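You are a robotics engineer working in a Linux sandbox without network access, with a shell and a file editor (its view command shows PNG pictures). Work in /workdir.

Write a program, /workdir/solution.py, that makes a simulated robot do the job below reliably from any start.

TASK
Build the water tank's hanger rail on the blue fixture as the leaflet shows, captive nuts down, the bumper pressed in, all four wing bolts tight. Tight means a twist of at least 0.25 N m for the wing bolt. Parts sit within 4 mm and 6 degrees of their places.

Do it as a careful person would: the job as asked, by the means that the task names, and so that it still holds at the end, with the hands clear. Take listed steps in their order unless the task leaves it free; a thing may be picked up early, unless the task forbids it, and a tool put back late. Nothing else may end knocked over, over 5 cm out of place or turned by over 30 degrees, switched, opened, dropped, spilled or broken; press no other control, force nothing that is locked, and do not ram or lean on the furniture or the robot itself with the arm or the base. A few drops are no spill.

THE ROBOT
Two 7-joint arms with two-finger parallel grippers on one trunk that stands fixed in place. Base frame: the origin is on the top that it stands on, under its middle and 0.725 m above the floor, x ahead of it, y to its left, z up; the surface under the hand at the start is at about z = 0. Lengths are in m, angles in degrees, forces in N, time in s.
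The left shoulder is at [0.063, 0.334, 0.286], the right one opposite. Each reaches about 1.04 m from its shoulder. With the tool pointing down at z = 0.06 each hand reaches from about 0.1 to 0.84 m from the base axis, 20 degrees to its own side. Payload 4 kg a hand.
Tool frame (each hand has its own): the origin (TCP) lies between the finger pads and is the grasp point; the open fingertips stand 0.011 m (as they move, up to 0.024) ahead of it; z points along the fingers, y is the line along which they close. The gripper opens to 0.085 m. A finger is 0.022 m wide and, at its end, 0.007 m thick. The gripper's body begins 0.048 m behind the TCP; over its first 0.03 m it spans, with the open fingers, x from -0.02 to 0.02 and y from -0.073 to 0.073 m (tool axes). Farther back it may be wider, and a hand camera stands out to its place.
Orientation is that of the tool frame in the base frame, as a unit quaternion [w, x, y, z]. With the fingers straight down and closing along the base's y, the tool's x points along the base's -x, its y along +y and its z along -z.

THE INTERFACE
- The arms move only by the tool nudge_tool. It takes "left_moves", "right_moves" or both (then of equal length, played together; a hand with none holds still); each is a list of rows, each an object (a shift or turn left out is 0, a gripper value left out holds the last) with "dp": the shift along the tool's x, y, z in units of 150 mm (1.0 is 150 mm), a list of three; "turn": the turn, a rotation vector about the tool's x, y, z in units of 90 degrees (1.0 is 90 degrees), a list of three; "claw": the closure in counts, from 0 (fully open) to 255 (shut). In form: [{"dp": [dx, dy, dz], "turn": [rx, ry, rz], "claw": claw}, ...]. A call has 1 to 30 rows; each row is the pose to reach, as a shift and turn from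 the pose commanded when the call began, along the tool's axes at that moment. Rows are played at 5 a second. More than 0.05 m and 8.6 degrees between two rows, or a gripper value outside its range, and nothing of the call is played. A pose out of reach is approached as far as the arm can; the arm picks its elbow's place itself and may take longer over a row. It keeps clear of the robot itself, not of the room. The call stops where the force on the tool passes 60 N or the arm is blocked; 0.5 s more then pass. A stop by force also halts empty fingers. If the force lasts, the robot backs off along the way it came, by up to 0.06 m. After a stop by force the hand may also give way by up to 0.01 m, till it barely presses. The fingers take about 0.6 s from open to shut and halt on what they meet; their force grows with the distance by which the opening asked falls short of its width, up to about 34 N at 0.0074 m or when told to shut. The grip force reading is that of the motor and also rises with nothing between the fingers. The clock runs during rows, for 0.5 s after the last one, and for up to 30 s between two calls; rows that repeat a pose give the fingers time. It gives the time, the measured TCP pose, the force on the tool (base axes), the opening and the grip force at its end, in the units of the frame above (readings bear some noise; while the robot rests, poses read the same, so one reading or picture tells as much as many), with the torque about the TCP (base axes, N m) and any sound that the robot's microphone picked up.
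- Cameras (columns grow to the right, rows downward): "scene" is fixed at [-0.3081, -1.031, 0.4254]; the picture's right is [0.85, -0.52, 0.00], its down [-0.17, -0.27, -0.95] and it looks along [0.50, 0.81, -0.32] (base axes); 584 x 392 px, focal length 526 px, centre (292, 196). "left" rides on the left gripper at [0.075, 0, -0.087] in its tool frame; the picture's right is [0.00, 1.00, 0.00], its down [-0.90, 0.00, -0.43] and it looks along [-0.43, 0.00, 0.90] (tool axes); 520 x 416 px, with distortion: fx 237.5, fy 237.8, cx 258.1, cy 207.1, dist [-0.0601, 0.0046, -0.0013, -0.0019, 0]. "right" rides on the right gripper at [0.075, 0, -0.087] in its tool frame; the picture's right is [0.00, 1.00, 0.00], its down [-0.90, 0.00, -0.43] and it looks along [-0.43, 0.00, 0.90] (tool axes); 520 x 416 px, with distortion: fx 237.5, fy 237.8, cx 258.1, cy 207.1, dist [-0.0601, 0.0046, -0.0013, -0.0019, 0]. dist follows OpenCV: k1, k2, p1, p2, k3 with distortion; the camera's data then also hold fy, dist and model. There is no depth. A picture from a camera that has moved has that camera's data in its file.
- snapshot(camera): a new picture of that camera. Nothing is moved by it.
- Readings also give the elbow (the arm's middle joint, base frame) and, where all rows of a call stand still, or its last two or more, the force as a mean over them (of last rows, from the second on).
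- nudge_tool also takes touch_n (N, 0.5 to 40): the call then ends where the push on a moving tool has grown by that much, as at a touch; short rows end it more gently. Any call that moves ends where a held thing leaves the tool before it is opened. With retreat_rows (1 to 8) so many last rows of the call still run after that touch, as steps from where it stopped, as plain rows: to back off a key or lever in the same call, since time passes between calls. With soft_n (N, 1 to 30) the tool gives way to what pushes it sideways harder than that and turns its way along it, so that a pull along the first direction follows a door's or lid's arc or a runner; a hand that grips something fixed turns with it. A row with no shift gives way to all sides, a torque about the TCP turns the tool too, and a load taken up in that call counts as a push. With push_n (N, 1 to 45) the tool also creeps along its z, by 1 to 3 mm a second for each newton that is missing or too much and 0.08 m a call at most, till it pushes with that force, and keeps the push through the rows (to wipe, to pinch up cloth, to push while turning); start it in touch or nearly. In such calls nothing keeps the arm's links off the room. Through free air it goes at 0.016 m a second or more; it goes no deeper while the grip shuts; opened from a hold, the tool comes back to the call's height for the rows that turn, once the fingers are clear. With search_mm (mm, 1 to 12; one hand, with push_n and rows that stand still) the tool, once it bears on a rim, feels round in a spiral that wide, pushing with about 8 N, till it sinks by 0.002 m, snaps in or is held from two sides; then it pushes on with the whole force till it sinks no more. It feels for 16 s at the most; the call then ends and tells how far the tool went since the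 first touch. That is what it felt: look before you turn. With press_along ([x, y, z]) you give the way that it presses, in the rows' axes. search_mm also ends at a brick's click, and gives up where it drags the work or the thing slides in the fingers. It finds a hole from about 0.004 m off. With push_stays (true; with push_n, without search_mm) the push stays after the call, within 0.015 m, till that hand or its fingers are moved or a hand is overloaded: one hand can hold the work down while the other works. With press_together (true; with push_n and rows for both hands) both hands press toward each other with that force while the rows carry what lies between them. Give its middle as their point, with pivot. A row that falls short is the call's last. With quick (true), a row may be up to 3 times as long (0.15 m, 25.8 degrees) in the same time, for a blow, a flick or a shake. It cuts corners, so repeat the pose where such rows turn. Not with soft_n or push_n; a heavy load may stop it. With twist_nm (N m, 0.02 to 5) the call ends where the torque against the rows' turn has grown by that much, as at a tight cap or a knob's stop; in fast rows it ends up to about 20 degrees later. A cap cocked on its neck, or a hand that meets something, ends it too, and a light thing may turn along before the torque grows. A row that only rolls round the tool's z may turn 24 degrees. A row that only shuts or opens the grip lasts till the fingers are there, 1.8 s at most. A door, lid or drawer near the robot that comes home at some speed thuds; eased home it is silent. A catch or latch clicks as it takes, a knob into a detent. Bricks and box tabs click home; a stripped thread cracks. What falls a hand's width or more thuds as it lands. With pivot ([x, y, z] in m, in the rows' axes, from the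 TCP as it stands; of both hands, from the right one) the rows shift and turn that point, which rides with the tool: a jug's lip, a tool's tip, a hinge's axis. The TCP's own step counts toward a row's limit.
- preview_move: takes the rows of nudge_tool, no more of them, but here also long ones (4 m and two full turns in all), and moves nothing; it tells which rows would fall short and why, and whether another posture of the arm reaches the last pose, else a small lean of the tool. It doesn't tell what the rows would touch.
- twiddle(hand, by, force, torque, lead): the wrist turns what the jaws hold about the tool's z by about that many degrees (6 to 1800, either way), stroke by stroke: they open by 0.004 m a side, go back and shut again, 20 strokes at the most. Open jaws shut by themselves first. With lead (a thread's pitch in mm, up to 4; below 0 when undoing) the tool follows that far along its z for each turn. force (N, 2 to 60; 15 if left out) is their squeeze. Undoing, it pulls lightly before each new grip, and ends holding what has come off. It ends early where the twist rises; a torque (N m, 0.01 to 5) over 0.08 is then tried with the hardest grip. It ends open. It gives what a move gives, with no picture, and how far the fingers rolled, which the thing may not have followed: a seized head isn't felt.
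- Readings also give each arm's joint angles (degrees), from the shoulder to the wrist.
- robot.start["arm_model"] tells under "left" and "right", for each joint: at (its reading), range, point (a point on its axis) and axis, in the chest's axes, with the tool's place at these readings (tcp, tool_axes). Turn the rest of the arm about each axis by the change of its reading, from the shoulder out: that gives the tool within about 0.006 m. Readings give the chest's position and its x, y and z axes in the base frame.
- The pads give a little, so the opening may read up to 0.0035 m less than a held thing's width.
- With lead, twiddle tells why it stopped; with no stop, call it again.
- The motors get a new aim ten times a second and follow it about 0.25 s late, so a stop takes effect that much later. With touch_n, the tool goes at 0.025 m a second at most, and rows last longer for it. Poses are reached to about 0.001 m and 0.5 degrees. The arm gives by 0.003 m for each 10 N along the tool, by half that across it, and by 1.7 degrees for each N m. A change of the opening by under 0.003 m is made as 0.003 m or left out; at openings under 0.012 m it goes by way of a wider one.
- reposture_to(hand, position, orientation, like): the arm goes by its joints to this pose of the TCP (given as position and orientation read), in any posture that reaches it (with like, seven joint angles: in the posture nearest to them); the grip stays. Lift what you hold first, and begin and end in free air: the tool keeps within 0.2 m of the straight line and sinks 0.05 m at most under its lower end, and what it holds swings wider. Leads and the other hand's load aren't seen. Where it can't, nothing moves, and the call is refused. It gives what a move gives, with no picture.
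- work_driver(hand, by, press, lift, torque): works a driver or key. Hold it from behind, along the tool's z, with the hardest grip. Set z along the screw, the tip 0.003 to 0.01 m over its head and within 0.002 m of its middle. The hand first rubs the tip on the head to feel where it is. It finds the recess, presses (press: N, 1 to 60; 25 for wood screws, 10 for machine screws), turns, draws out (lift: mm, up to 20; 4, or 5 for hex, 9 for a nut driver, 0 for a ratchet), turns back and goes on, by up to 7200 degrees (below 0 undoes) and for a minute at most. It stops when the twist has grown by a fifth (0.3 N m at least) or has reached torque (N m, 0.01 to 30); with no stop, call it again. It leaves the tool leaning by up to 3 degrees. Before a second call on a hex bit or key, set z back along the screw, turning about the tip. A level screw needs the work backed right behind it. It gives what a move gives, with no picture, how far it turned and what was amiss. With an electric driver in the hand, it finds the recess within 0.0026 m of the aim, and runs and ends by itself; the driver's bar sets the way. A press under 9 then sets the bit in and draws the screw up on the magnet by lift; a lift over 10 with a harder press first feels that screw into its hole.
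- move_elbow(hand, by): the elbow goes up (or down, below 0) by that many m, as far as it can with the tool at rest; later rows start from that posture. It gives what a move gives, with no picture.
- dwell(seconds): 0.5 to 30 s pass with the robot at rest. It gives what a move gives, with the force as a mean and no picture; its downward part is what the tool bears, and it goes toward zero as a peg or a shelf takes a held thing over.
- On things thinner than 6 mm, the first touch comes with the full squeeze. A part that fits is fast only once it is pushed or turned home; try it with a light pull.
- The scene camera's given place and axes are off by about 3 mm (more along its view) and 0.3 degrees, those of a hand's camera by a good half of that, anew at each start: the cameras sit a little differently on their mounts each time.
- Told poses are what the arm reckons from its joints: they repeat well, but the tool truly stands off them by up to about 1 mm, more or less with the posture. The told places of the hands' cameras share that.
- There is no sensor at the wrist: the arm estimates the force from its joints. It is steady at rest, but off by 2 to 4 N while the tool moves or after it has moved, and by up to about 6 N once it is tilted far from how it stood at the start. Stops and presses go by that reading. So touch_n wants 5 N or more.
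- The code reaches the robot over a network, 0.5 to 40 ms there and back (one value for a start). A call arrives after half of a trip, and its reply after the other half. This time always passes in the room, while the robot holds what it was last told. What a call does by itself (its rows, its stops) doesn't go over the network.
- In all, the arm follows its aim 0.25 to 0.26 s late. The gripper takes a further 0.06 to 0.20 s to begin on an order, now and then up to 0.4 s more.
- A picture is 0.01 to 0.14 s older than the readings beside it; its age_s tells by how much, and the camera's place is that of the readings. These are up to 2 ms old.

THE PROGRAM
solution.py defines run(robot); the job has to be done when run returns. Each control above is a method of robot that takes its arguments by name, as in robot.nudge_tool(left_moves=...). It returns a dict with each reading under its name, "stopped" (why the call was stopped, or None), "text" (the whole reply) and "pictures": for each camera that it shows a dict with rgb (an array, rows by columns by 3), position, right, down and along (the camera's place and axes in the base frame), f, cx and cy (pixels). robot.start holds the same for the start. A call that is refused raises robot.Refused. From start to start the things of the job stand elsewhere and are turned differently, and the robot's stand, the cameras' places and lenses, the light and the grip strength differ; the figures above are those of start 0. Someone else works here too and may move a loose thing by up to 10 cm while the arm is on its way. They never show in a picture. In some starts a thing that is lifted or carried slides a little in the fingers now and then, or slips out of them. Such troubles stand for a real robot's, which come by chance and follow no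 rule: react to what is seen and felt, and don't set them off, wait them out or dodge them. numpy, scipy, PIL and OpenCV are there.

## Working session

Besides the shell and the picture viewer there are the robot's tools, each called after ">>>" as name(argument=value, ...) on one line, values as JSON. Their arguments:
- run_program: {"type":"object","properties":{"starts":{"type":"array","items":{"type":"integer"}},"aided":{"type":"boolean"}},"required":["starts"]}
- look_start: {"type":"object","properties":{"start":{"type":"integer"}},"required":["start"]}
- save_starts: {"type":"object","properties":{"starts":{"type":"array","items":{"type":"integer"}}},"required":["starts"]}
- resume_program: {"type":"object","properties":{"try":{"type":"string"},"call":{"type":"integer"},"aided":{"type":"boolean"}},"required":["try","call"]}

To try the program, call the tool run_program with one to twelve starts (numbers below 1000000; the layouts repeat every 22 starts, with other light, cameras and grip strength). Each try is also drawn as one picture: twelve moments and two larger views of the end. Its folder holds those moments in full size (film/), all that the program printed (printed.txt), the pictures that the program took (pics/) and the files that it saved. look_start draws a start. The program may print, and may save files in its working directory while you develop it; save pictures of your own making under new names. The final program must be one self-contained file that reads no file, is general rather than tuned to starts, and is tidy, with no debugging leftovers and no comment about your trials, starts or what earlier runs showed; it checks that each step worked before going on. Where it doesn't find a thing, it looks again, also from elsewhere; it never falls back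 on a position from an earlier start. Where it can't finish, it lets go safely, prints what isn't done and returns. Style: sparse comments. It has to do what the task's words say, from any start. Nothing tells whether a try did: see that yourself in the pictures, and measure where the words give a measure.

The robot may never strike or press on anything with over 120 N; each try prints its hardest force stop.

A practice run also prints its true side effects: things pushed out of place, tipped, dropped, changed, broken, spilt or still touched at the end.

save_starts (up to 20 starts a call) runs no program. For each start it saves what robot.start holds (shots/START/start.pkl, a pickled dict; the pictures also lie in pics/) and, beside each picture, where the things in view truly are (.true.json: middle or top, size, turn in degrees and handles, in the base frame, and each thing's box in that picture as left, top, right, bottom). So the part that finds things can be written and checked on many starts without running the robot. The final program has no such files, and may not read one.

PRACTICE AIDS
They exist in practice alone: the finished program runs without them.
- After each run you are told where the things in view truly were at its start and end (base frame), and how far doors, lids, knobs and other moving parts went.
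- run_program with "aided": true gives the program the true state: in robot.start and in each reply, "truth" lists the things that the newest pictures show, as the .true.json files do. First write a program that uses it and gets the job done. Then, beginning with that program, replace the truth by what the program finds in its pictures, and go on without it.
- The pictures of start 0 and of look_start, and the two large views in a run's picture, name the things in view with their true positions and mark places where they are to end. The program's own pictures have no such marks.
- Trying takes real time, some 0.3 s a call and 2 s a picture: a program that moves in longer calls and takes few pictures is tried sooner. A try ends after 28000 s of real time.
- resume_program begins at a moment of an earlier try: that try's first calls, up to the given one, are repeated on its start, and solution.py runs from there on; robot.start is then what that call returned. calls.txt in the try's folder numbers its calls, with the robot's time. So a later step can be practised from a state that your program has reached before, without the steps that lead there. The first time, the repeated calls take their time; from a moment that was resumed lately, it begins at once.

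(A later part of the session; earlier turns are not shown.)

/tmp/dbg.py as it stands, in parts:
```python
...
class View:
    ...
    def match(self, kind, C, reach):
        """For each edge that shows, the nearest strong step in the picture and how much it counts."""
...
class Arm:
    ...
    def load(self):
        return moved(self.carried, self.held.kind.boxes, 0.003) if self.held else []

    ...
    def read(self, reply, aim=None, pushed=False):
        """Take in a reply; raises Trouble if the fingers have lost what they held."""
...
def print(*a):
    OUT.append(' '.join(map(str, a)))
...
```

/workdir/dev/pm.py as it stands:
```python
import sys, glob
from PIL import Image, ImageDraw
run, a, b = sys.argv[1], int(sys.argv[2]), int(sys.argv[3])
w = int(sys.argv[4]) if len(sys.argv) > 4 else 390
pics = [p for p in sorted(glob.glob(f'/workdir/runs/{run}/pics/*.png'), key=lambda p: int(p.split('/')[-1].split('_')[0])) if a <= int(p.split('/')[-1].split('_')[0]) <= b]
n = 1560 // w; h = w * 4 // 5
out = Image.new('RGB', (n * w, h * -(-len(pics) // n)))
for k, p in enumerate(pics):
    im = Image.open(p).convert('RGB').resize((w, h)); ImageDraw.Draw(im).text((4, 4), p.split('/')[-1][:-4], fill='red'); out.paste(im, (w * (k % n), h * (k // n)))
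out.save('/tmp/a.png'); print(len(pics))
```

View /tmp/a.png

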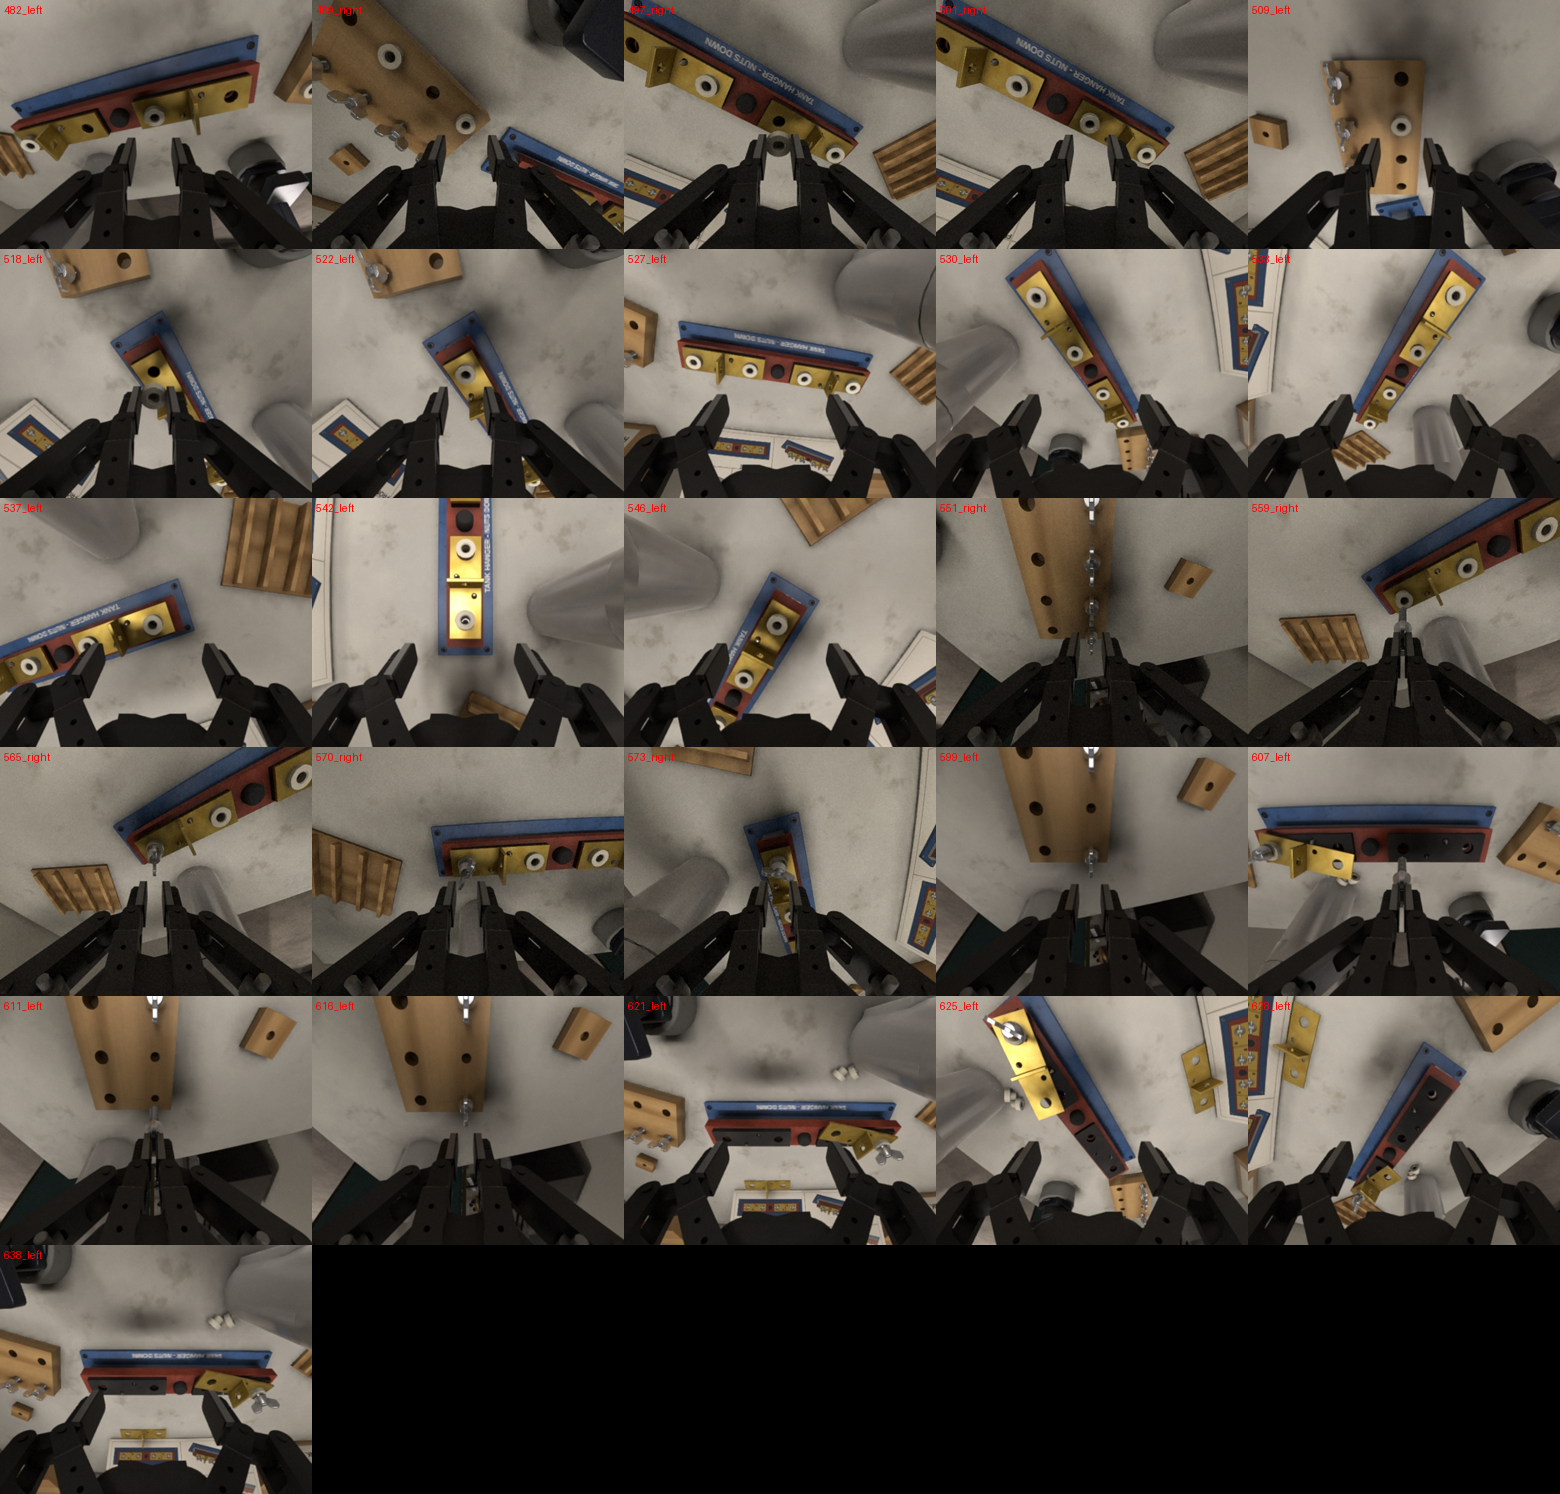

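```bash
cd /workdir; python3 dev/pm.py 066_start219 626 765 312; for s in 221; do awk '{print $1,$2,$4}' runs/066_start$s/calls.txt | sed -n 505,570p | awk '{printf "%s:%s:%s ", $1,$2,substr($3,1,2)}'; done; echo;  awk '{print $1,$2,$4}' runs/066_start219/calls.txt | sed -n 570,690p | awk '{printf "%s:%s:%s ", $1,$2,substr($3,1,2)}'
```

```text
20
505:1154.4:nu 506:1159.0:re 507:1160.1:nu 508:1160.1:sn 509:1161.1:nu 510:1163.0:nu 511:1164.2:nu 512:1165.5:nu 513:1166.8:nu 514:1173.4:re 515:1174.5:nu 516:1174.5:sn 517:1176.2:nu 518:1179.7:nu 519:1180.6:nu 520:1182.0:nu 521:1182.0:sn 522:1183.1:nu 523:1184.9:re 524:1186.0:nu 525:1186.9:nu 526:1186.9:sn 527:1189.2:nu 528:1190.1:nu 529:1190.1:sn 530:1192.9:nu 531:1193.8:nu 532:1195.8:nu 533:1196.7:nu 534:1198.4:nu 535:1199.5:nu 536:1203.8:nu 537:1204.7:nu 538:1205.8:nu 539:1211.7:nu 540:1212.8:nu 541:1217.0:nu 542:1217.9:nu 543:1219.0:nu 544:1223.2:nu 545:1224.5:nu 546:1225.4:nu 547:1230.5:re 548:1234.1:re 549:1240.6:re 550:1242.0:nu 551:1245.3:re 552:1248.5:re 553:1249.7:nu 554:1249.7:sn 555:1250.7:nu 556:1252.6:nu 557:1253.5:nu 558:1254.8:nu 559:1256.1:nu 560:1262.3:re 561:1263.4:nu 562:1263.4:sn 563:1264.6:nu 564:1270.7:re 565:1271.8:nu 566:1271.8:sn 567:1273.5:nu 568:1278.2:nu 569:1279.1:nu 570:1280.4:nu 
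570:1385.1:re 571:1386.1:dw 572:1386.2:sn 573:1401.1:re 574:1402.5:nu 575:1405.9:re 576:1409.3:re 577:1410.4:nu 578:1410.5:sn 579:1411.5:nu 580:1413.4:nu 581:1414.5:nu 582:1415.9:nu 583:1417.2:nu 584:1419.5:re 585:1420.6:nu 586:1420.7:sn 587:1422.4:nu 588:1425.9:nu 589:1427.0:nu 590:1428.4:nu 591:1428.4:sn 592:1432.5:re 593:1436.0:re 594:1437.3:nu 595:1440.8:re 596:1444.3:re 597:1445.4:nu 598:1446.3:nu 599:1446.4:sn 600:1448.3:nu 601:1449.3:nu 602:1449.3:sn 603:1451.2:nu 604:1452.1:nu 605:1454.1:nu 606:1455.0:nu 607:1457.1:nu 608:1458.2:nu 609:1461.8:nu 610:1462.7:nu 611:1463.8:nu 612:1467.3:nu 613:1468.4:nu 614:1471.7:nu 615:1472.7:nu 616:1473.8:nu 617:1477.1:nu 618:1478.1:nu 619:1479.0:nu 620:1481.8:nu 621:1486.5:re 622:1487.7:nu 623:1487.7:sn 624:1488.7:nu 625:1490.7:nu 626:1492.0:nu 627:1493.5:nu 628:1494.9:nu 629:1502.2:re 630:1503.4:nu 631:1503.4:sn 632:1505.1:nu 633:1508.8:nu 634:1510.2:nu 635:1511.6:nu 636:1511.6:sn 637:1512.8:nu 638:1514.5:re 639:1515.7:nu 640:1516.6:nu 641:1516.7:sn 642:1519.0:nu 643:1519.9:nu 644:1519.9:sn 645:1522.7:nu 646:1523.7:nu 647:1525.6:nu 648:1526.5:nu 649:1528.3:nu 650:1529.4:nu 651:1533.7:nu 652:1534.6:nu 653:1535.7:nu 654:1540.3:nu 655:1541.3:nu 656:1545.5:nu 657:1546.4:nu 658:1547.6:nu 659:1551.7:nu 660:1552.7:nu 661:1553.6:nu 662:1558.1:re 663:1561.7:re 664:1568.3:re 665:1569.2:nu 666:1572.7:re 667:1576.2:re 668:1577.3:nu 669:1577.3:sn 670:1578.4:nu 671:1580.3:nu 672:1581.6:nu 673:1583.2:nu 674:1584.5:nu 675:1588.7:re 676:1589.9:nu 677:1589.9:sn 678:1591.1:nu 679:1595.2:re 680:1596.4:nu 681:1596.4:sn 682:1598.0:nu 683:1602.9:nu 684:1604.3:nu 685:1605.7:nu 686:1605.7:sn 687:1606.7:nu 688:1608.0:nu 689:1611.3:re 690:1615.1:re 
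```

View /tmp/a.png

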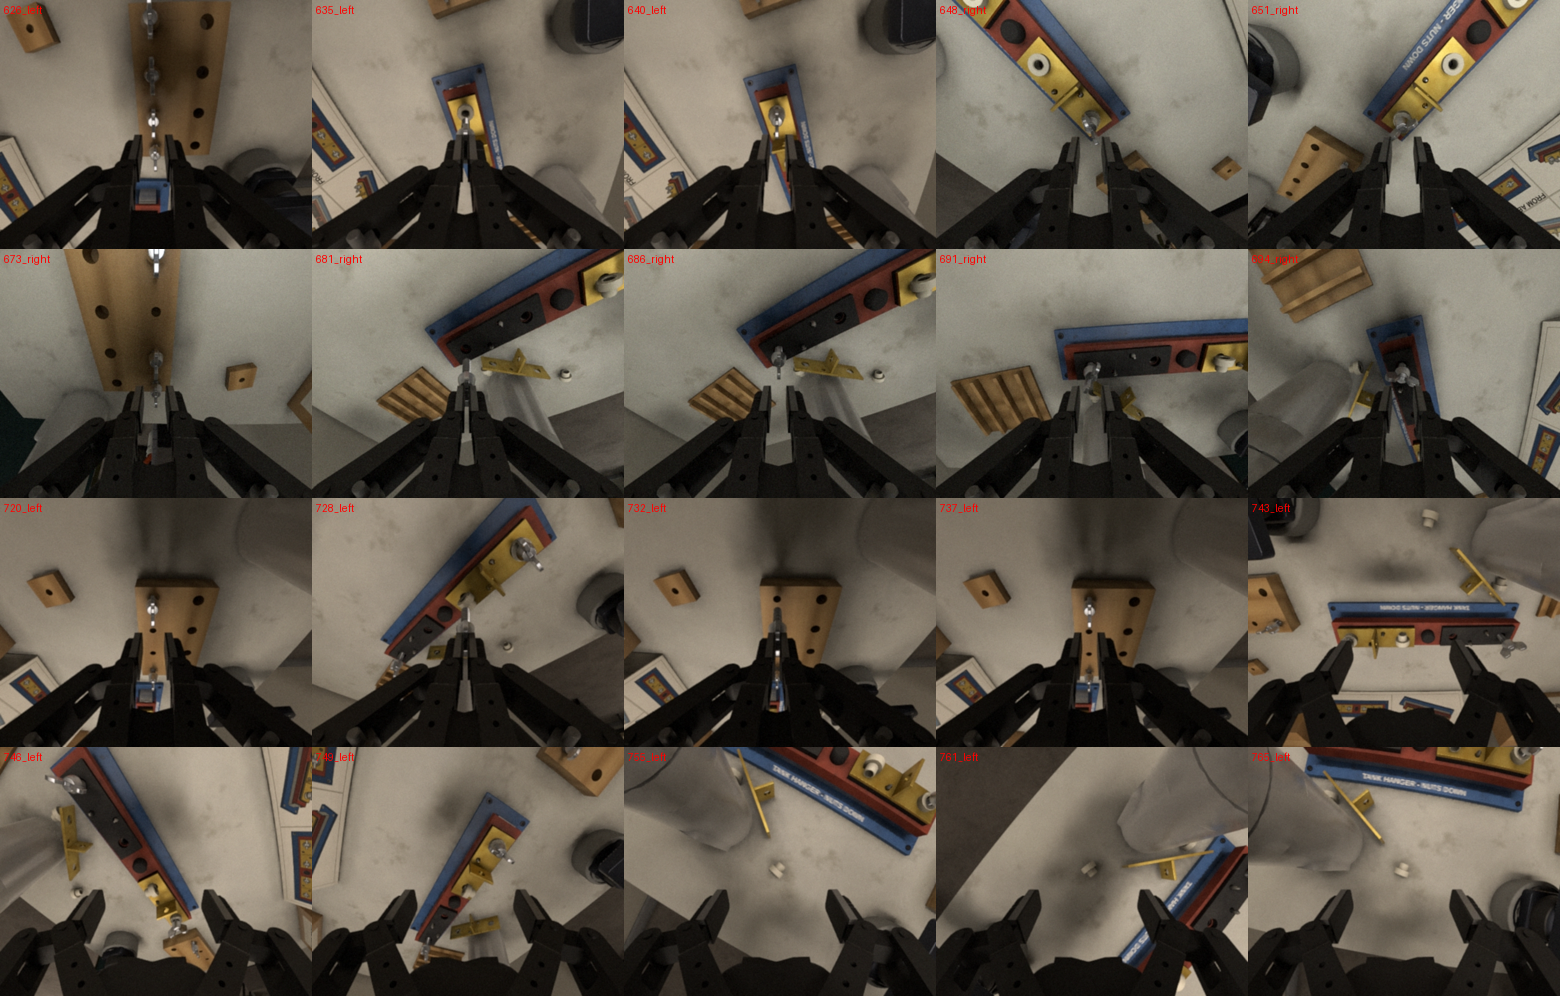

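```bash
cd /workdir; diff /tmp/final_v2.py /tmp/final_v3.py | head -150; diff /tmp/final_v1.py /tmp/final_v2.py | grep -n -i "stroke\|SLOT\|SWEEP\|roll\|bolt" | head -60; cat dev/plan.py | sed -n 1,60p; grep -n "def plan_strokes" -A28 dev/plan.py
```

```text
1354c1354
<         for lean, side in itertools.product((30, -30), (90, 270)):
---
>         for lean, side in itertools.product((30, -30, 22, -22, 15, -15), (90, 270)):
1357,1358c1357,1360
<             sunk = apply(thing.T, (0, 0, thing.kind.face[2] / 1000 - 0.003)) - 0.0034 * R[:, 2] * (1, 1, 0)
<             yield HOOKS, pose(sunk - corner, R)
---
>             slant = R[:, 2] * (1, 1, 0)
>             sine = np.linalg.norm(slant)
>             sunk = 0.008 * ((sine - 0.5 / sine) * slant + sine * R[2, 2] * UP)
>             yield HOOKS, pose(apply(thing.T, (0, 0, thing.kind.face[2] / 1000)) + sunk - corner, R)
1366c1368
<     for far, heading in itertools.product((0.03, 0.05, 0.08, 0.12), headings):
---
>     for far, heading in itertools.product((0.03, 0.05, 0.08, 0.12, 0.04, 0.02, 0.012), headings):
7:<     def roll(self, angle, **options):
9:>     def roll(self, angle, step=20, **options):
19:< SWEEP = 0.048
21:> SWEEP, HOOKS = 0.048, 0.083
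106:> PITCH, BOLT_DOWN = 0.0015, 0.069
119:<     if len(step.places) > 1 and step.kind is not BOLT and not open_seats(cell, step):
157:>         rolls = [Rotation.from_rotvec(math.radians(angle) * axis) for angle in (0, 2, 4, 2, 0, -2, -4, -2) * 3 + (0, 0)]
158:>         arm.play([pose(R=roll.as_matrix()) for roll in rolls], push_n=15, press_along=arm.down)
164:<     """Push the finished rail down on the fixture; if it stays up, the outer bolts are gone over again."""
167:>     """Push the finished rail down on the fixture; if it stays up, it is rocked and its bolts are gone over again."""
173:<         if not cell.settled and aside(bolt.T, bumper.T) > 0.09:
174:<             bolt.finished, bolt.proud = False, True
176:>         bolt.finished = not cell.jolted
178:<         return flat(x, y, max(z, 0.069) + above + 0.0015, self.first - turned) @ GRIPS[BOLT][0].tool(0, 0)
180:>         return flat(x, y, max(z, BOLT_DOWN) + above + 0.0015, self.first - turned) @ GRIPS[BOLT][0].tool(0, 0)
182:<         rise = (T - bolt.T)[2, 3]
184:>         rise = max(T[2, 3], BOLT_DOWN) - bolt.T[2, 3]
186:<             if bolt.T[2, 3] < 0.066:
188:>             if bolt.T[2, 3] < BOLT_DOWN - 0.003:
190:<             stopped = arm.roll(end - self.turned(), twist_nm=0.35)
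192:>             stopped = arm.roll(end - self.turned(), 7 if bolt.T[2, 3] < BOLT_DOWN + 0.001 else 20, twist_nm=0.35)
194:<     bolt.T = flat(*(seat[:3, 3] + nut_offset(cell, seat))[:2], bolt.T[2, 3], yaw_of(bolt.T))
196:>     bolt.T = flat(*(seat[:3, 3] + nut_offset(cell, seat))[:2], max(bolt.T[2, 3], BOLT_DOWN), yaw_of(bolt.T))
202:<     bolt.proud = bolt.T[2, 3] > 0.074
204:>     bolt.proud = cell.jolted = bolt.T[2, 3] > BOLT_DOWN + 0.005


# ---------------------------------------------------------------- planning

CLUTTER = 0.105
HOVER = 0.045
OVER_WINGS = 0.029
SWEEP, HOOKS = 0.048, 0.083
SLOT, PLAY = 0.014, 23
LEANS = (0, 12, -12, 22, -22, 30, -30, 37, -37, 44, -44, 52, -52, 60, -60)
ROUND = tuple(range(0, 360, 15))


class Thing:
    """A thing on the table: where it is thought to be, and how far the work on it has come."""

    def __init__(self, kind, T):
        self.kind, self.T, self.seen = kind, T, T[:3, 3]
        self.seated = self.started = self.finished = False
        self.lost = self.strayed = self.trusted = self.proud = False
        self.slots, self.failed, self.misses = [], [], []
        self.twist = 0.0

    @property
    def middle(self):
        return apply(self.T, self.kind.middle)

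    @property
    def boxes(self):
        return [] if self.lost else moved(self.T, self.kind.boxes)


class Grip:
    """A way to hold a part: across `width`, between two heights of it (mm), the camera toward a heading.

    The heights count in `frame`; fingers that come from the side pass the middle by `deep`.
    """

    def __init__(self, width, low, high, headings=(0, 180), cost=0.0, along=0.0, frame=np.eye(4), deep=0.0):
        self.width, self.low, self.high, self.along = width / 1000, low / 1000, high / 1000, along / 1000
        self.headings, self.cost, self.frame, self.deep = headings, cost, frame, deep / 1000
        self.wide, self.loose = self.width + 0.016, max(0.014, self.width + 0.009)

    def tool(self, heading, lean):
        """The tool in the part's frame, with the pads' touch centred on the part."""
        R = pointing_down(heading, lean)
        x, z = np.meshgrid(np.linspace(-0.011, 0.011, 23), tip_ahead(self.width) - np.linspace(0, 0.037, 38))
        pad = np.c_[x.ravel(), np.zeros(x.size), z.ravel()] @ R.T
        lift = self.low - pad[:, 2].min()
        touch = pad[pad[:, 2] + lift <= self.high].mean(0)
        if abs(lean) > 60:
            ahead = R[:, 2] * (1, 1, 0) / np.linalg.norm(R[:2, 2])
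            touch += ahead * (((pad - touch) @ ahead).max() - self.deep)
        return self.frame @ pose((self.along - touch[0], -touch[1], lift), R)


GRIPS = {PLATE: [Grip(40, -5, 5), Grip(58, -2, 5, (90, 270), cost=3), Grip(40, 0, 5, cost=4)],
         RAIL: [Grip(50, -12, 3, cost=abs(x) / 8, along=x) for x in (0, 20, -20)],
         BUMPER: [Grip(24, 1.5, 12, ROUND)],
         PAD: [Grip(40, 1.5, 8, cost=abs(x) / 8, along=x) for x in (0, 25, -25)],
263:def plan_strokes(cell, bolt):
264-    """For long clockwise strokes over a bolt: the arm, its first heading, how far it can turn, a posture above."""
265-    yaws, obstacles, choices = np.arange(360, 0, -3), cell.obstacles(bolt), []
266-    hold = GRIPS[BOLT][0].tool(0, 0)
267-    tools = [flat(*bolt.T[:2, 3], z, yaw) @ hold for z in (0.08 + OVER_WINGS, 0.07) for yaw in yaws]
268-    for arm in cell.arms:
269-        postures, usable = arm.postures(tools)
270-        for q, free in zip(postures.swapaxes(0, 1), usable.T):
271-            if free.any():
272-                free[free] = arm.clearance(q[free], obstacles, SWEEP, [], alone=True) > -0.002
273-            for k, yaw in enumerate(yaws):
274-                window = (k + np.arange(75)) % len(yaws)
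275-                count = np.append(free.reshape(2, -1).all(0)[window], False).argmin()
276-                if count > 61:
277-                    score = count + arm.chain.slack(q[window[:count]]).min() / 15
278-                    choices.append((score, arm, yaw, 3 * (count - 1), q[window[43]]))
279-    return choices and max(choices, key=lambda choice: choice[0])[1:]
```

```bash
cd /workdir; cat runs/066_start221/pics/570_right.json | head -c 900; echo; cat dev/jolt.py dev/pops.py dev/th3.py; sed -n 1,60p dev/kin.py
```

```text
{"position": [0.2848, 0.3453, 0.236], "right": [-0.0686, -0.9976, -0.0026], "down": [-0.8994, 0.0607, 0.4329], "along": [-0.4318, 0.032, -0.9014], "f": 237.5, "cx": 258.1, "cy": 207.1, "fy": 237.8, "dist": [-0.0601, 0.0046, -0.0013, -0.0019, 0], "model": "radial", "age_s": 0.025}
import pickle,sys,glob,re,numpy as np
for f in sorted(sum([glob.glob('/workdir/runs/%s*/log.pkl'%p) for p in sys.argv[1:]],[])):
    try: L=pickle.load(open(f,'rb'))
    except Exception as e: continue
    out=open(f.replace('log.pkl','out.txt')).read().split('\n')
    plans=[(int(re.search(r'\[c(\d+)',o).group(1)),o.split('] ')[1][:34]+o[o.find(' to '):][:22]) for o in out if '] plan ' in o]
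    prev=None
    for i,l in enumerate(L):
        T=l['truth']
        if not T: continue
        on=[x for x in T if abs(x['centre'][0]-.21)<.02 and .033<x['centre'][2]<.08 and min(abs(x['centre'][1]-.215),abs(x['centre'][1]+.185))<.15 and 'board' not in x['name'] and not ('bolt' in x['name'] and x['centre'][2]<.05)]
        if prev:
            ch=[]
            for p in prev:
                c=[x for x in T if x['name']==p['name']]
                if not c: continue
                x=min(c,key=lambda x:np.linalg.norm(np.array(x['centre'])-p['centre']))
                d=np.linalg.norm(np.array(x['centre'])-p['centre'])*1000; dy=abs((x['yaw']-p['yaw']+90)%180-90)
                if d<30 and (d>1.5 or dy>3): ch.append('%s %.0f/%.0f'%(p['name'].split()[-1],d,dy))
                elif d>30 and any(x['centre'][2]<.03 and x['tilt']>20 for x in c): ch.append(p['name'].split()[-1]+' GONE')
            if ch and l['call']<max(p[0] for p in plans)+30:
                print(f.split('/')[3],'p%d c%d'%(i,l['call']),[p for p in plans if p[0]<l['call']][-1][1],'|',ch)
        prev=on
"""parts on the fixture that leave their seats, and loose parts that move"""
import pickle,sys
Z={'plate':37,'rail':40,'bumper':54,'pad':53,'bracket':74,'bush':61,'bolt':73}
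for run in sys.argv[1:]:
    L=pickle.load(open(f'/workdir/runs/{run}/log.pkl','rb')); last={}; out=[]
    for i,l in enumerate(L):
        for t in l['truth'] or []:
            c=t['centre']; n=t['name'].split()[-1]
            if n in Z and abs(c[0]-0.21)<0.015 and c[2]*1000<Z[n]+25 and c[2]>0.03 and abs(abs(c[1])-0.2)<0.16 and not (n=='bolt' and c[2]<0.05):
                k=(n,round((c[1]-(0.215 if c[1]>0.01 else -0.185))/0.045))
                bad=(c[2]*1000-Z[n]>1.5 or t['tilt']>(5 if n=='bolt' else 2))
                if bad!=last.get(k,False): out.append('p%d c%d %s %s'%(i,l['call'],k,(round(c[0]*1000),round(c[1]*1000),round(c[2]*1000),t['tilt']) if bad else 'ok'))
                last[k]=bad
    print(run,'; '.join(out))
exec(open('/workdir/dev/off.py').read())
import sys
def setq(cell,arm,q,w=None):
    cell.reply=dict(cell.reply); cell.reply[arm.name+'_joint angles']=q
    T=arm.chain.forward(q)[0][0]; x,y,z,ww=Rotation.from_matrix(T[:3,:3]).as_quat()
    cell.reply[arm.name+'_position']=T[:3,3]; cell.reply[arm.name+'_orientation']=[ww,x,y,z]
    if w: cell.reply[arm.name+'_grip_width']=w
def park(cell,arm):
    arm.parked=False; arm.travel=lambda q: setq(cell,arm,q); arm.park()
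rng=np.random.default_rng(1)
POSES={PLATE:[(FLIP,5)],BUSH:[(FLIP,9),(pose(R=turn('x',75)),11)],BUMPER:[(FLIP,15),(pose(R=turn('x',90)),12)],BOLT:[(pose(R=turn('x',-85)@turn('z',22)),8.5),(pose(R=turn('x',-85)@turn('z',-22)),8.5)],PAD:[(FLIP,8),(pose(R=turn('x',90)),20)],BRACKET:[(pose(R=turn('x',90)),20),(pose(R=turn('y',155.5)),31)]}
run,kind=sys.argv[1],[k for k in POSES if sys.argv[2] in k.name][0]
step=next(s for s in STEPS if s.kind is kind)
P=pickle.load(open(f'/workdir/runs/{run}/points.pkl','rb'))
for c in sorted(P):
    cell=at(run,c)
    if next_task(cell)[1] is step: break
thing=cell.of(kind)[0]; y=cell.fixture.T[1,3]; goals=open_seats(cell,step)
for n in range(int(sys.argv[3])):
    D,z=POSES[kind][n%len(POSES[kind])]
    while True:
        thing.T=flat(rng.uniform(0.08,0.42),y+rng.uniform(-0.42,0.42),z/1000,rng.uniform(0,360))@D
        if cell.free(thing,thing,0.002): break
    for a in cell.arms: a.held=None
    for a in cell.arms: park(cell,a)
    t0=time.time()
    goal=[goals[n%len(goals)]]
    p=plan_direct(cell,[thing],goal); how='direct'
    if not p: p=plan_relay(cell,thing,goal); how='relay'
    if p: print(fmt(thing.T),how,p.lean); continue
    pick,plan=plan_hand_over(cell,thing,goal)
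    if not pick:
        d=plan_draw(cell,thing,goal); print(fmt(thing.T),'NONE' if not d else ('draw',d.arm.name,fmt(d.tool),d.shift.round(3)),'%.0fs'%(time.time()-t0)); continue
    arm=pick.arm; setq(cell,arm,pick.start,pick.grip.width); arm.held,arm.carried=thing,inv(pick.hold)
    r=arm.route(pick.end); setq(cell,arm,pick.end); setq(cell,arm.other,arm.other.joints,plan.grip.wide)
    r2=arm.other.route(plan.start)
    print(fmt(thing.T),'hand',pick.lean,round(pick.grip.width*1000),'routes',r and len(r),r2 and len(r2),'goal z',round(plan.goal[2,3]*1000),'%.0fs'%(time.time()-t0))
"""Builds the water tank's hanger rail on the blue fixture.

The hand cameras find the parts by their edges. They are stacked in the leaflet's order, each checked in a
picture; a part that has been moved or has slipped is searched for and taken up again.
"""
import collections
import contextlib
import copy
import functools
import itertools
import math
import re

import cv2
import numpy as np
from scipy.optimize import linear_sum_assignment
from scipy.sparse.csgraph import dijkstra
from scipy.spatial.transform import Rotation

HANDS = ('left', 'right')
UP = np.array([0.0, 0.0, 1.0])


# ---------------------------------------------------------------- poses

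def pose(p=(0, 0, 0), R=None):
    T = np.eye(4)
    T[:3, 3] = p
    if R is not None:
        T[:3, :3] = R
    return T


def turn(axis, deg):
    return Rotation.from_euler(axis, deg, degrees=True).as_matrix()


def flat(x, y, z, yaw):
    return pose((x, y, z), turn('z', yaw))


def inv(T):
    return pose(-T[:3, :3].T @ T[:3, 3], T[:3, :3].T)


def apply(T, pts):
    return np.asarray(pts, float) @ T[:3, :3].T + T[:3, 3]


def shifted(T, d):
    return pose(T[:3, 3] + d, T[:3, :3])


def yaw_of(T):
    return math.degrees(math.atan2(T[1, 0], T[0, 0]))


def tilt_of(T):
    return math.degrees(math.acos(np.clip(T[2, 2], -1, 1)))
```

```bash
cd /workdir; cp solution.py /tmp/final_v3_copy.py; cmp solution.py /tmp/final_v3.py && echo same
cat > dev/lab.py <<'EOF'
import math, pickle, numpy as np
from scipy.spatial.transform import Rotation
OUT = []
def say(*a):
    OUT.append(' '.join(map(str, a)))
def wrap(a, p=360): return (a + p / 2) % p - p / 2
class Lab:
    def __init__(s, robot, hand):
        s.r, s.h, s.reply, s.n, s.log, s.worst = robot, hand, robot.start, 0, [], 0
        s.truth = s.stack(robot.snapshot(camera=hand).get('truth'))
        s.line('start', s.reply, 0)
        say('   ', '; '.join(s.fmt(t) for t in s.truth))
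    def stack(s, tr):
        return [t for t in tr or [] if any(k in t['name'] for k in ('plate', 'rail', 'pad', 'bracket', 'bush', 'bolt', 'bumper')) and 'board' not in t['name'] and 'block' not in t['name'] and 'rack' not in t['name'].replace('bracket', '')]
    def fmt(s, t): return '%s(%.1f %.1f %.1f|%.0f t%d)' % (t['name'].split()[-1][:4], *(np.array(t['centre']) * 1000), t['yaw'], t['tilt'])
    @property
    def p(s): return np.array(s.reply[s.h + '_position'])
    @property
    def R(s):
        w, x, y, z = s.reply[s.h + '_orientation']
        return Rotation.from_quat([x, y, z, w]).as_matrix()
    @property
    def yaw(s): return math.degrees(math.atan2(s.R[1, 0], s.R[0, 0]))
    @property
    def width(s): return s.reply[s.h + '_grip_width']
    def bolt(s):
        return min((t for t in s.truth if 'bolt' in t['name']), key=lambda t: np.linalg.norm(np.array(t['centre']) - s.p))
    def line(s, what, r, dt):
        h = s.h
        extra = [l for l in r['text'].split('\n') if l.strip() and not l.startswith(('left_', 'right_', 'clock', 'chest', 'left joints', 'right joints', 'stops so'))]
        say('%d %s dt%.1f p%s yaw%.0f f%s m%s w%.1f g%.0f %s' % (s.n, what, dt, np.round(s.p * 1000, 1).tolist(), s.yaw, np.round(r[h + '_ft_force'], 0).tolist(), np.round(r[h + '_torque'], 2).tolist(), s.width * 1000, r[h + '_grasp_force'], '|'.join(extra)[:200]))
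    def took(s, what, r):
        dt = r['clock'] - s.reply['clock']; s.reply = r; s.n += 1
        s.line(what, r, dt)
        new = s.stack(r.get('truth') or s.r.snapshot(camera=s.h).get('truth')); ch = []; s.moved = 0
        for p in s.truth:
            cs = [x for x in new if x['name'] == p['name']]
            if not cs: continue
            x = min(cs, key=lambda x: np.linalg.norm(np.array(x['centre']) - p['centre']))
            d = np.linalg.norm(np.array(x['centre']) - p['centre']) * 1000
            if 0.35 < d < 40 or d < 40 and (abs(wrap(x['yaw'] - p['yaw'])) > 2 or x['tilt'] != p['tilt']):
                ch.append(s.fmt(x)); s.moved = max(s.moved, d)
        if ch: say('    ->', ' '.join(ch))
        s.truth = new; s.log.append((s.n, what, dt, s.p, s.moved, new))
        return r['stopped']
    def nudge(s, what, rows, **o): return s.took(what, s.r.nudge_tool(**{s.h + '_moves': rows}, **o))
    def jaws(s, w): return s.nudge('jaws', [{'claw': int(np.clip(round(255 * (1 - w / 0.0852)), 0, 255))}])
    def roll(s, a, step=20, **o):
        n = min(28, max(1, math.ceil(abs(a) / step)))
        return s.nudge('roll%.0f' % a, [{'turn': [0, 0, a / 90 * min(1, k / n)]} for k in range(1, n + 3)], **o)
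    def go(s, p, step=0.005, **o):
        d = (np.array(p) - s.p) @ s.R
        n = max(1, math.ceil(np.linalg.norm(d) / step))
        return s.nudge('go', [{'dp': (d / 0.15 * min(1, k / n)).tolist()} for k in range(1, n + 2)], **o)
def run(robot):
    L = None
    try:
        L = Lab(robot, HAND)
        experiment(L)
    except Exception:
        import traceback; say(traceback.format_exc())
    open('out.txt', 'w').write('\n'.join(OUT) + '\n')
    if L: pickle.dump(L.log, open('lab.pkl', 'wb'))
    print(len(OUT), 'lines;', OUT[-1][:200])
EOF
cat > dev/e1.py <<'EOF'
HAND = 'right'
def experiment(L):
    first = 126
    turned = lambda: 100 - wrap(L.yaw - first + 100)
    c = L.p.copy()
    for k in range(3):
        L.roll(203 - turned(), twist_nm=0.35)
        L.jaws(0.048)
        L.roll(-turned())
        c[2] -= 0.0005
        L.go(c)
        L.jaws(0.014)
EOF
cat dev/lab.py dev/e1.py > solution.py
```

```text
same
```

>>> resume_program(try="066_start221", call=533, aided=true)

```text
start 221: the program ran to its end; ended at 1230 s after 16 calls; force stops 0; side effects: none; picture: runs/067_start221/film.png
truly, at the start (base frame, m): welded anchor plate middle [0.229, 0.598, 0.021], turned -116.0 degrees; welded anchor plate middle [0.189, 0.518, 0.021], turned -116.0 degrees; channel rail middle [0.355, 0.246, 0.009], turned -88.0 degrees; rubber pad middle [0.321, 0.529, 0.004], turned -102.0 degrees; strap bracket middle [0.328, -0.036, 0.017], turned -97.0 degrees; rubber pad middle [0.42, 0.565, 0.004], turned -85.0 degrees; strap bracket middle [0.427, -0.111, 0.017], turned -108.0 degrees; flanged bush middle [0.178, -0.042, 0.03], turned -108.0 degrees; flanged bush middle [0.161, -0.094, 0.03], turned -108.0 degrees; flanged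 bush middle [0.144, -0.145, 0.03], turned -108.0 degrees; flanged bush middle [0.127, -0.196, 0.03], turned -108.0 degrees; wing bolt middle [0.236, -0.062, 0.036], turned -108.0 degrees; wing bolt middle [0.22, -0.113, 0.036], turned -108.0 degrees; wing bolt middle [0.203, -0.164, 0.036], turned -108.0 degrees; wing bolt middle [0.186, -0.216, 0.036], turned -108.0 degrees; rubber bumper middle [0.341, -0.184, 0.021], turned -124.0 degrees
truly, at the end (base frame, m): channel rail middle [0.211, 0.214, 0.04], turned -90.0 degrees; rubber pad middle [0.209, 0.124, 0.053], turned 90.0 degrees; strap bracket middle [0.209, 0.124, 0.074], turned -90.0 degrees; rubber pad middle [0.209, 0.304, 0.053], turned 90.0 degrees; strap bracket middle [0.21, 0.305, 0.074], turned 90.0 degrees; flanged bush middle [0.209, 0.26, 0.061], turned -105.0 degrees; flanged bush middle [0.209, 0.35, 0.061], turned -164.0 degrees; flanged bush middle [0.209, 0.079, 0.061], turned -120.0 degrees; flanged bush middle [0.209, 0.169, 0.061], turned -128.0 degrees; wing bolt middle [0.236, -0.061, 0.036], turned -108.0 degrees; wing bolt middle [0.219, -0.112, 0.036], turned -108.0 degrees; wing bolt middle [0.21, 0.351, 0.071], turned 127.0 degrees; wing bolt middle [0.185, -0.215, 0.036], turned -108.0 degrees; rubber bumper middle [0.211, 0.214, 0.054], turned 83.0 degrees; parts board middle [0.173, 0.576, 0.012], turned -116.0 degrees; leaflet middle [0.545, 0.248, 0.133], turned -89.0 degrees
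20 lines; 15 jaws dt1.1 p[209.4, 350.6, 117.6] yaw126 f[1.0, 1.0, 0.0] m[-0.17, -0.1, -0.04] w13.7 g0
```

```bash
cd /workdir; cat runs/067_start221/out.txt
```

```text
0 start dt0.0 p[209.4, 350.6, 119.2] yaw-30 f[0.0, -1.0, 0.0] m[0.05, -0.06, -0.16] w14.1 g0 
    plat(210.0 171.0 37.0|90 t0); plat(210.0 351.0 37.0|-90 t0); rail(211.0 214.0 40.0|-90 t0); pad(209.0 124.0 53.0|90 t0); brac(209.0 124.0 74.0|-90 t0); pad(209.0 304.0 53.0|90 t0); brac(210.0 305.0 74.0|90 t0); bush(209.0 260.0 61.0|-105 t0); bush(209.0 350.0 61.0|-164 t0); bush(209.0 79.0 61.0|-120 t0); bush(209.0 169.0 61.0|-128 t0); bolt(236.0 -61.0 36.0|-108 t0); bolt(219.0 -112.0 36.0|-108 t0); bolt(210.0 351.0 73.0|150 t0); bolt(185.0 -215.0 36.0|-108 t0); bump(211.0 214.0 54.0|83 t0)
1 roll47 dt1.8 p[209.8, 350.7, 119.6] yaw-77 f[2.0, 1.0, -0.0] m[-0.03, 0.32, -0.09] w14.4 g1 
    -> bolt(210.0 351.0 73.0|127 t0)
2 jaws dt1.1 p[209.8, 350.7, 119.6] yaw-77 f[2.0, 0.0, -0.0] m[-0.02, 0.32, -0.11] w48.1 g0 
3 roll-203 dt4.2 p[209.8, 350.4, 119.0] yaw126 f[1.0, 1.0, -0.0] m[-0.2, 0.22, -0.19] w48.1 g0 
4 go dt0.9 p[209.7, 350.4, 119.0] yaw126 f[1.0, 1.0, -0.0] m[-0.21, 0.23, -0.19] w48.1 g0 
5 jaws dt1.1 p[209.7, 350.4, 119.0] yaw126 f[1.0, 1.0, 0.0] m[-0.21, 0.23, -0.19] w14.1 g0 
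6 roll203 dt4.9 p[209.3, 350.9, 119.1] yaw-77 f[3.0, -1.0, -1.0] m[0.15, 0.38, -0.18] w14.4 g1 
    -> plat(209.0 351.0 37.0|-90 t0) bolt(209.0 351.0 72.0|-53 t0)
7 jaws dt1.1 p[209.3, 350.9, 119.1] yaw-77 f[2.0, -1.0, -1.0] m[0.15, 0.39, -0.2] w48.5 g0 
8 roll-203 dt4.1 p[209.0, 350.3, 119.0] yaw126 f[1.0, 0.0, -1.0] m[-0.12, 0.04, -0.13] w48.5 g0 
9 go dt1.0 p[209.5, 350.9, 118.1] yaw126 f[2.0, -0.0, -1.0] m[-0.02, 0.26, -0.11] w48.5 g0 
10 jaws dt1.1 p[209.6, 350.9, 118.1] yaw126 f[2.0, -1.0, -1.0] m[-0.02, 0.26, -0.11] w14.4 g0 
11 roll203 dt4.2 p[209.3, 351.0, 118.4] yaw-77 f[3.0, -0.0, -2.0] m[-0.09, 0.37, -0.25] w14.8 g1 
    -> plat(210.0 351.0 37.0|-91 t0) bolt(210.0 351.0 71.0|127 t0)
12 jaws dt1.1 p[209.1, 351.0, 118.4] yaw-77 f[2.0, -1.0, -2.0] m[-0.01, 0.24, -0.15] w48.5 g0 
13 roll-203 dt4.2 p[209.6, 350.7, 118.6] yaw126 f[1.0, 1.0, -0.0] m[-0.22, -0.02, -0.07] w48.5 g0 
14 go dt0.9 p[209.4, 350.6, 117.6] yaw126 f[1.0, 1.0, 0.0] m[-0.16, -0.09, -0.04] w48.5 g0 
15 jaws dt1.1 p[209.4, 350.6, 117.6] yaw126 f[1.0, 1.0, 0.0] m[-0.17, -0.1, -0.04] w13.7 g0 
```

```bash
cd /workdir; cat > dev/e2.py <<'EOF'
HAND = 'right'
import time
def kicked(L):
    return any(t['centre'][2] > Z + 0.0015 or t['tilt'] > 3 or abs(t['centre'][0] - 0.21) > 0.005 for t in L.truth for k, Z in (('bracket', 0.074), ('bush', 0.061), ('rail', 0.040)) if k in t['name'])
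def experiment(L):
    first = 126
    turned = lambda: 100 - wrap(L.yaw - first + 100)
    c = L.p.copy()
    rng = np.random.default_rng(1)
    t0 = time.time()
    for k in range(2):
        L.roll(203 - turned(), twist_nm=0.35)
        L.jaws(0.048)
        L.roll(-turned())
        c[2] -= 0.0005
        L.go(c)
        L.jaws(0.014)
    for k in range(40):
        L.roll(203 - turned(), twist_nm=0.35)
        if kicked(L): break
        L.roll(-turned(), twist_nm=0.35)
        if kicked(L): break
        if k % 4 == 3: L.go(c + np.array([*rng.normal(size=2) * 0.001, 0]))
        if time.time() - t0 > 400: break
    say('done', k, kicked(L), time.time() - t0)
EOF
cat dev/lab.py dev/e2.py > solution.py
```

```text
(no output)
```

>>> resume_program(try="066_start221", call=533, aided=true)

```text
start 221: the program ran to its end; ended at 1246 s after 17 calls; force stops 0; side effects: th bolt2 is still touched; picture: runs/068_start221/film.png
truly, at the start (base frame, m): welded anchor plate middle [0.229, 0.598, 0.021], turned -116.0 degrees; welded anchor plate middle [0.189, 0.518, 0.021], turned -116.0 degrees; channel rail middle [0.355, 0.246, 0.009], turned -88.0 degrees; rubber pad middle [0.321, 0.529, 0.004], turned -102.0 degrees; strap bracket middle [0.328, -0.036, 0.017], turned -97.0 degrees; rubber pad middle [0.42, 0.565, 0.004], turned -85.0 degrees; strap bracket middle [0.427, -0.111, 0.017], turned -108.0 degrees; flanged bush middle [0.178, -0.042, 0.03], turned -108.0 degrees; flanged bush middle [0.161, -0.094, 0.03], turned -108.0 degrees; flanged bush middle [0.144, -0.145, 0.03], turned -108.0 degrees; flanged bush middle [0.127, -0.196, 0.03], turned -108.0 degrees; wing bolt middle [0.236, -0.062, 0.036], turned -108.0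 degrees; wing bolt middle [0.22, -0.113, 0.036], turned -108.0 degrees; wing bolt middle [0.203, -0.164, 0.036], turned -108.0 degrees; wing bolt middle [0.186, -0.216, 0.036], turned -108.0 degrees; rubber bumper middle [0.341, -0.184, 0.021], turned -124.0 degrees
truly, at the end (base frame, m): channel rail middle [0.209, 0.215, 0.04], turned -90.0 degrees; rubber pad middle [0.21, 0.124, 0.053], turned 88.0 degrees; strap bracket middle [0.21, 0.125, 0.074], turned -91.0 degrees; rubber pad middle [0.21, 0.305, 0.053], turned 90.0 degrees; strap bracket middle [0.21, 0.306, 0.074], turned 90.0 degrees; flanged bush middle [0.21, 0.26, 0.061], turned -106.0 degrees; flanged bush middle [0.21, 0.351, 0.061], turned -163.0 degrees; flanged bush middle [0.186, 0.009, 0.01], turned -121.0 degrees; flanged bush middle [0.38, 0.132, 0.011], turned 132.0 degrees; wing bolt middle [0.236, -0.061, 0.036], turned -108.0 degrees; wing bolt middle [0.219, -0.112, 0.036], turned -108.0 degrees; wing bolt middle [0.209, 0.351, 0.072], turned -79.0 degrees; wing bolt middle [0.185, -0.215, 0.036], turned -108.0 degrees; rubber bumper middle [0.209, 0.215, 0.054], turned 83.0 degrees; parts board middle [0.173, 0.576, 0.012], turned -116.0 degrees; leaflet middle [0.545, 0.248, 0.133], turned -89.0 degrees
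27 lines; done 2 True 171.5582811832428
```

```bash
cd /workdir; cut -c1-200 runs/068_start221/out.txt | tail -n +14 | sed 's/ g[01] $//' | head -150
```

```text
10 jaws dt1.1 p[209.7, 350.8, 118.4] yaw126 f[0.0, 0.0, -1.0] m[-0.21, -0.04, -0.12] w14.4
11 roll203 dt4.2 p[209.2, 351.0, 118.9] yaw-77 f[2.0, -0.0, -1.0] m[-0.07, 0.31, -0.25] w14.8
    -> bolt(209.0 351.0 71.0|128 t0)
12 roll-203 dt4.2 p[209.0, 351.0, 118.4] yaw126 f[1.0, -0.0, -0.0] m[-0.06, 0.14, -0.13] w14.8
    -> bolt(209.0 351.0 72.0|-79 t0)
13 roll203 dt4.2 p[209.3, 350.7, 118.4] yaw-77 f[1.0, 0.0, 1.0] m[-0.04, 0.2, -0.17] w14.8
    -> bolt(209.0 351.0 71.0|128 t0)
14 roll-203 dt4.2 p[208.9, 350.9, 118.5] yaw126 f[-0.0, 0.0, 1.0] m[-0.06, -0.12, -0.25] w14.8
    -> rail(210.0 214.0 40.0|-90 t0) bolt(209.0 351.0 72.0|-79 t0) bump(210.0 214.0 54.0|83 t0)
15 roll203 dt5.9 p[209.3, 350.6, 118.3] yaw-77 f[2.0, -1.0, -0.0] m[0.05, 0.27, -0.06] w14.8
    -> rail(211.0 214.0 40.0|-90 t0) bolt(209.0 351.0 71.0|128 t0) bump(211.0 214.0 54.0|83 t0)
16 roll-203 dt4.8 p[209.1, 350.9, 118.9] yaw126 f[1.0, -1.0, -1.0] m[0.27, 0.01, -0.11] w14.8 g2 
    -> rail(209.0 215.0 40.0|-90 t0) pad(210.0 124.0 53.0|88 t0) brac(210.0 125.0 74.0|-91 t0) pad(210.0 305.0 53.0|90 t0) brac(210.0 306.0 74.0|90 t0) bush(210.0 260.0 61.0|-106 t0) bush(210.0 351.0 
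done 2 True 171.5582811832428
```

```bash
cd /workdir; ls runs/068_start221 runs/068_start221/pics runs/068_start221/film; uptime; nproc; cat > dev/dur.py <<'EOF'
import pickle,sys,glob,re,numpy as np,collections
rows=[]
for d in sorted(sum([glob.glob('/workdir/runs/%s*'%p) for p in sys.argv[1:]],[])):
    try: out=open(d+'/out.txt').read().split('\n'); C={int(l.split()[0]):float(l.split()[1]) for l in open(d+'/calls.txt') if l[0].isdigit()}
    except Exception: continue
    try: T=dict(pickle.load(open(d+'/truths.pkl','rb')))
    except Exception: T={}
    L={}
    for o in out:
        m=re.match(r'  c(\d+) t(\d+) (\w+) (\w) (.*?) p(\[.*?\]) f(\[.*?\]) m(\[.*?\]) w([\d.]+) g(\S+)(.*)',o)
        if m: L[int(m[1])]=m
    for c,m in L.items():
        if 'twist_nm' in m[5] and 'STOP' not in m[11] and all(k in L and k in C for k in (c-1,c-2,c-3,c-4,c-5)) and 'twist_nm' in L[c-5][5] and abs(C[c]-int(m[2]))<1:
            rows.append((d.split('/')[-1],c,m[4],C[c]-C[c-1],C[c-3]-C[c-4],np.array(eval(m[6])),np.array(eval(L[c-1][6])),T.get(c-1),T.get(c)))
pickle.dump(rows,open('/tmp/dur.pkl','wb'))
print(len(rows))
ex=np.array([r[3]-r[4] for r in rows])
print(sorted(collections.Counter(np.round(ex,1)).items()))
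EOF
python3 dev/dur.py 04 05 06
```

```text
runs/068_start221:
calls.txt
film
film.png
lab.pkl
out.txt
pics
printed.txt
solution.py

runs/068_start221/film:
00_1196s.png
01_1196s.png
02_1196s.png
03_1196s.png
04_1196s.png
05_1196s.png
06_1246s.png
07_1246s.png
08_1246s.png
09_1246s.png
10_1246s.png
11_1246s.png

runs/068_start221/pics:
580_right.json
580_right.png
 03:10:07 up 1 day,  9:43,  0 users,  load average: 0.01, 0.01, 0.06
2
866
[(np.float64(-0.8), 1), (np.float64(-0.7), 1), (np.float64(-0.3), 4), (np.float64(-0.2), 8), (np.float64(-0.1), 89), (np.float64(0.0), 272), (np.float64(0.1), 107), (np.float64(0.2), 19), (np.float64(0.3), 4), (np.float64(0.4), 28), (np.float64(0.5), 21), (np.float64(0.6), 14), (np.float64(0.7), 12), (np.float64(0.8), 14), (np.float64(0.9), 15), (np.float64(1.0), 13), (np.float64(1.1), 7), (np.float64(1.2), 4), (np.float64(1.3), 9), (np.float64(1.4), 8), (np.float64(1.5), 6), (np.float64(1.6), 15), (np.float64(1.7), 18), (np.float64(1.8), 36), (np.float64(1.9), 27), (np.float64(2.0), 22), (np.float64(2.1), 18), (np.float64(2.2), 5), (np.float64(2.3), 4), (np.float64(2.4), 7), (np.float64(2.6), 2), (np.float64(2.7), 3), (np.float64(2.8), 3), (np.float64(2.9), 3), (np.float64(3.0), 6), (np.float64(3.1), 5), (np.float64(3.2), 4), (np.float64(3.3), 1), (np.float64(3.5), 1), (np.float64(3.6), 2), (np.float64(3.7), 2), (np.float64(3.8), 2), (np.float64(3.9), 1), (np.float64(4.1), 2), (np.float64(4.2), 1), (np.float64(4.3), 2), (np.float64(4.4), 1), (np.float64(4.6), 1), (np.float64(4.7), 1), (np.float64(4.9), 1), (np.float64(5.0), 2), (np.float64(5.2), 2), (np.float64(5.3), 1), (np.float64(5.6), 1), (np.float64(5.7), 1), (np.float64(5.8), 1), (np.float64(6.0), 2), (np.float64(6.6), 1), (np.float64(6.7), 1), (np.float64(6.9), 1), (np.float64(7.6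), 1)]
```

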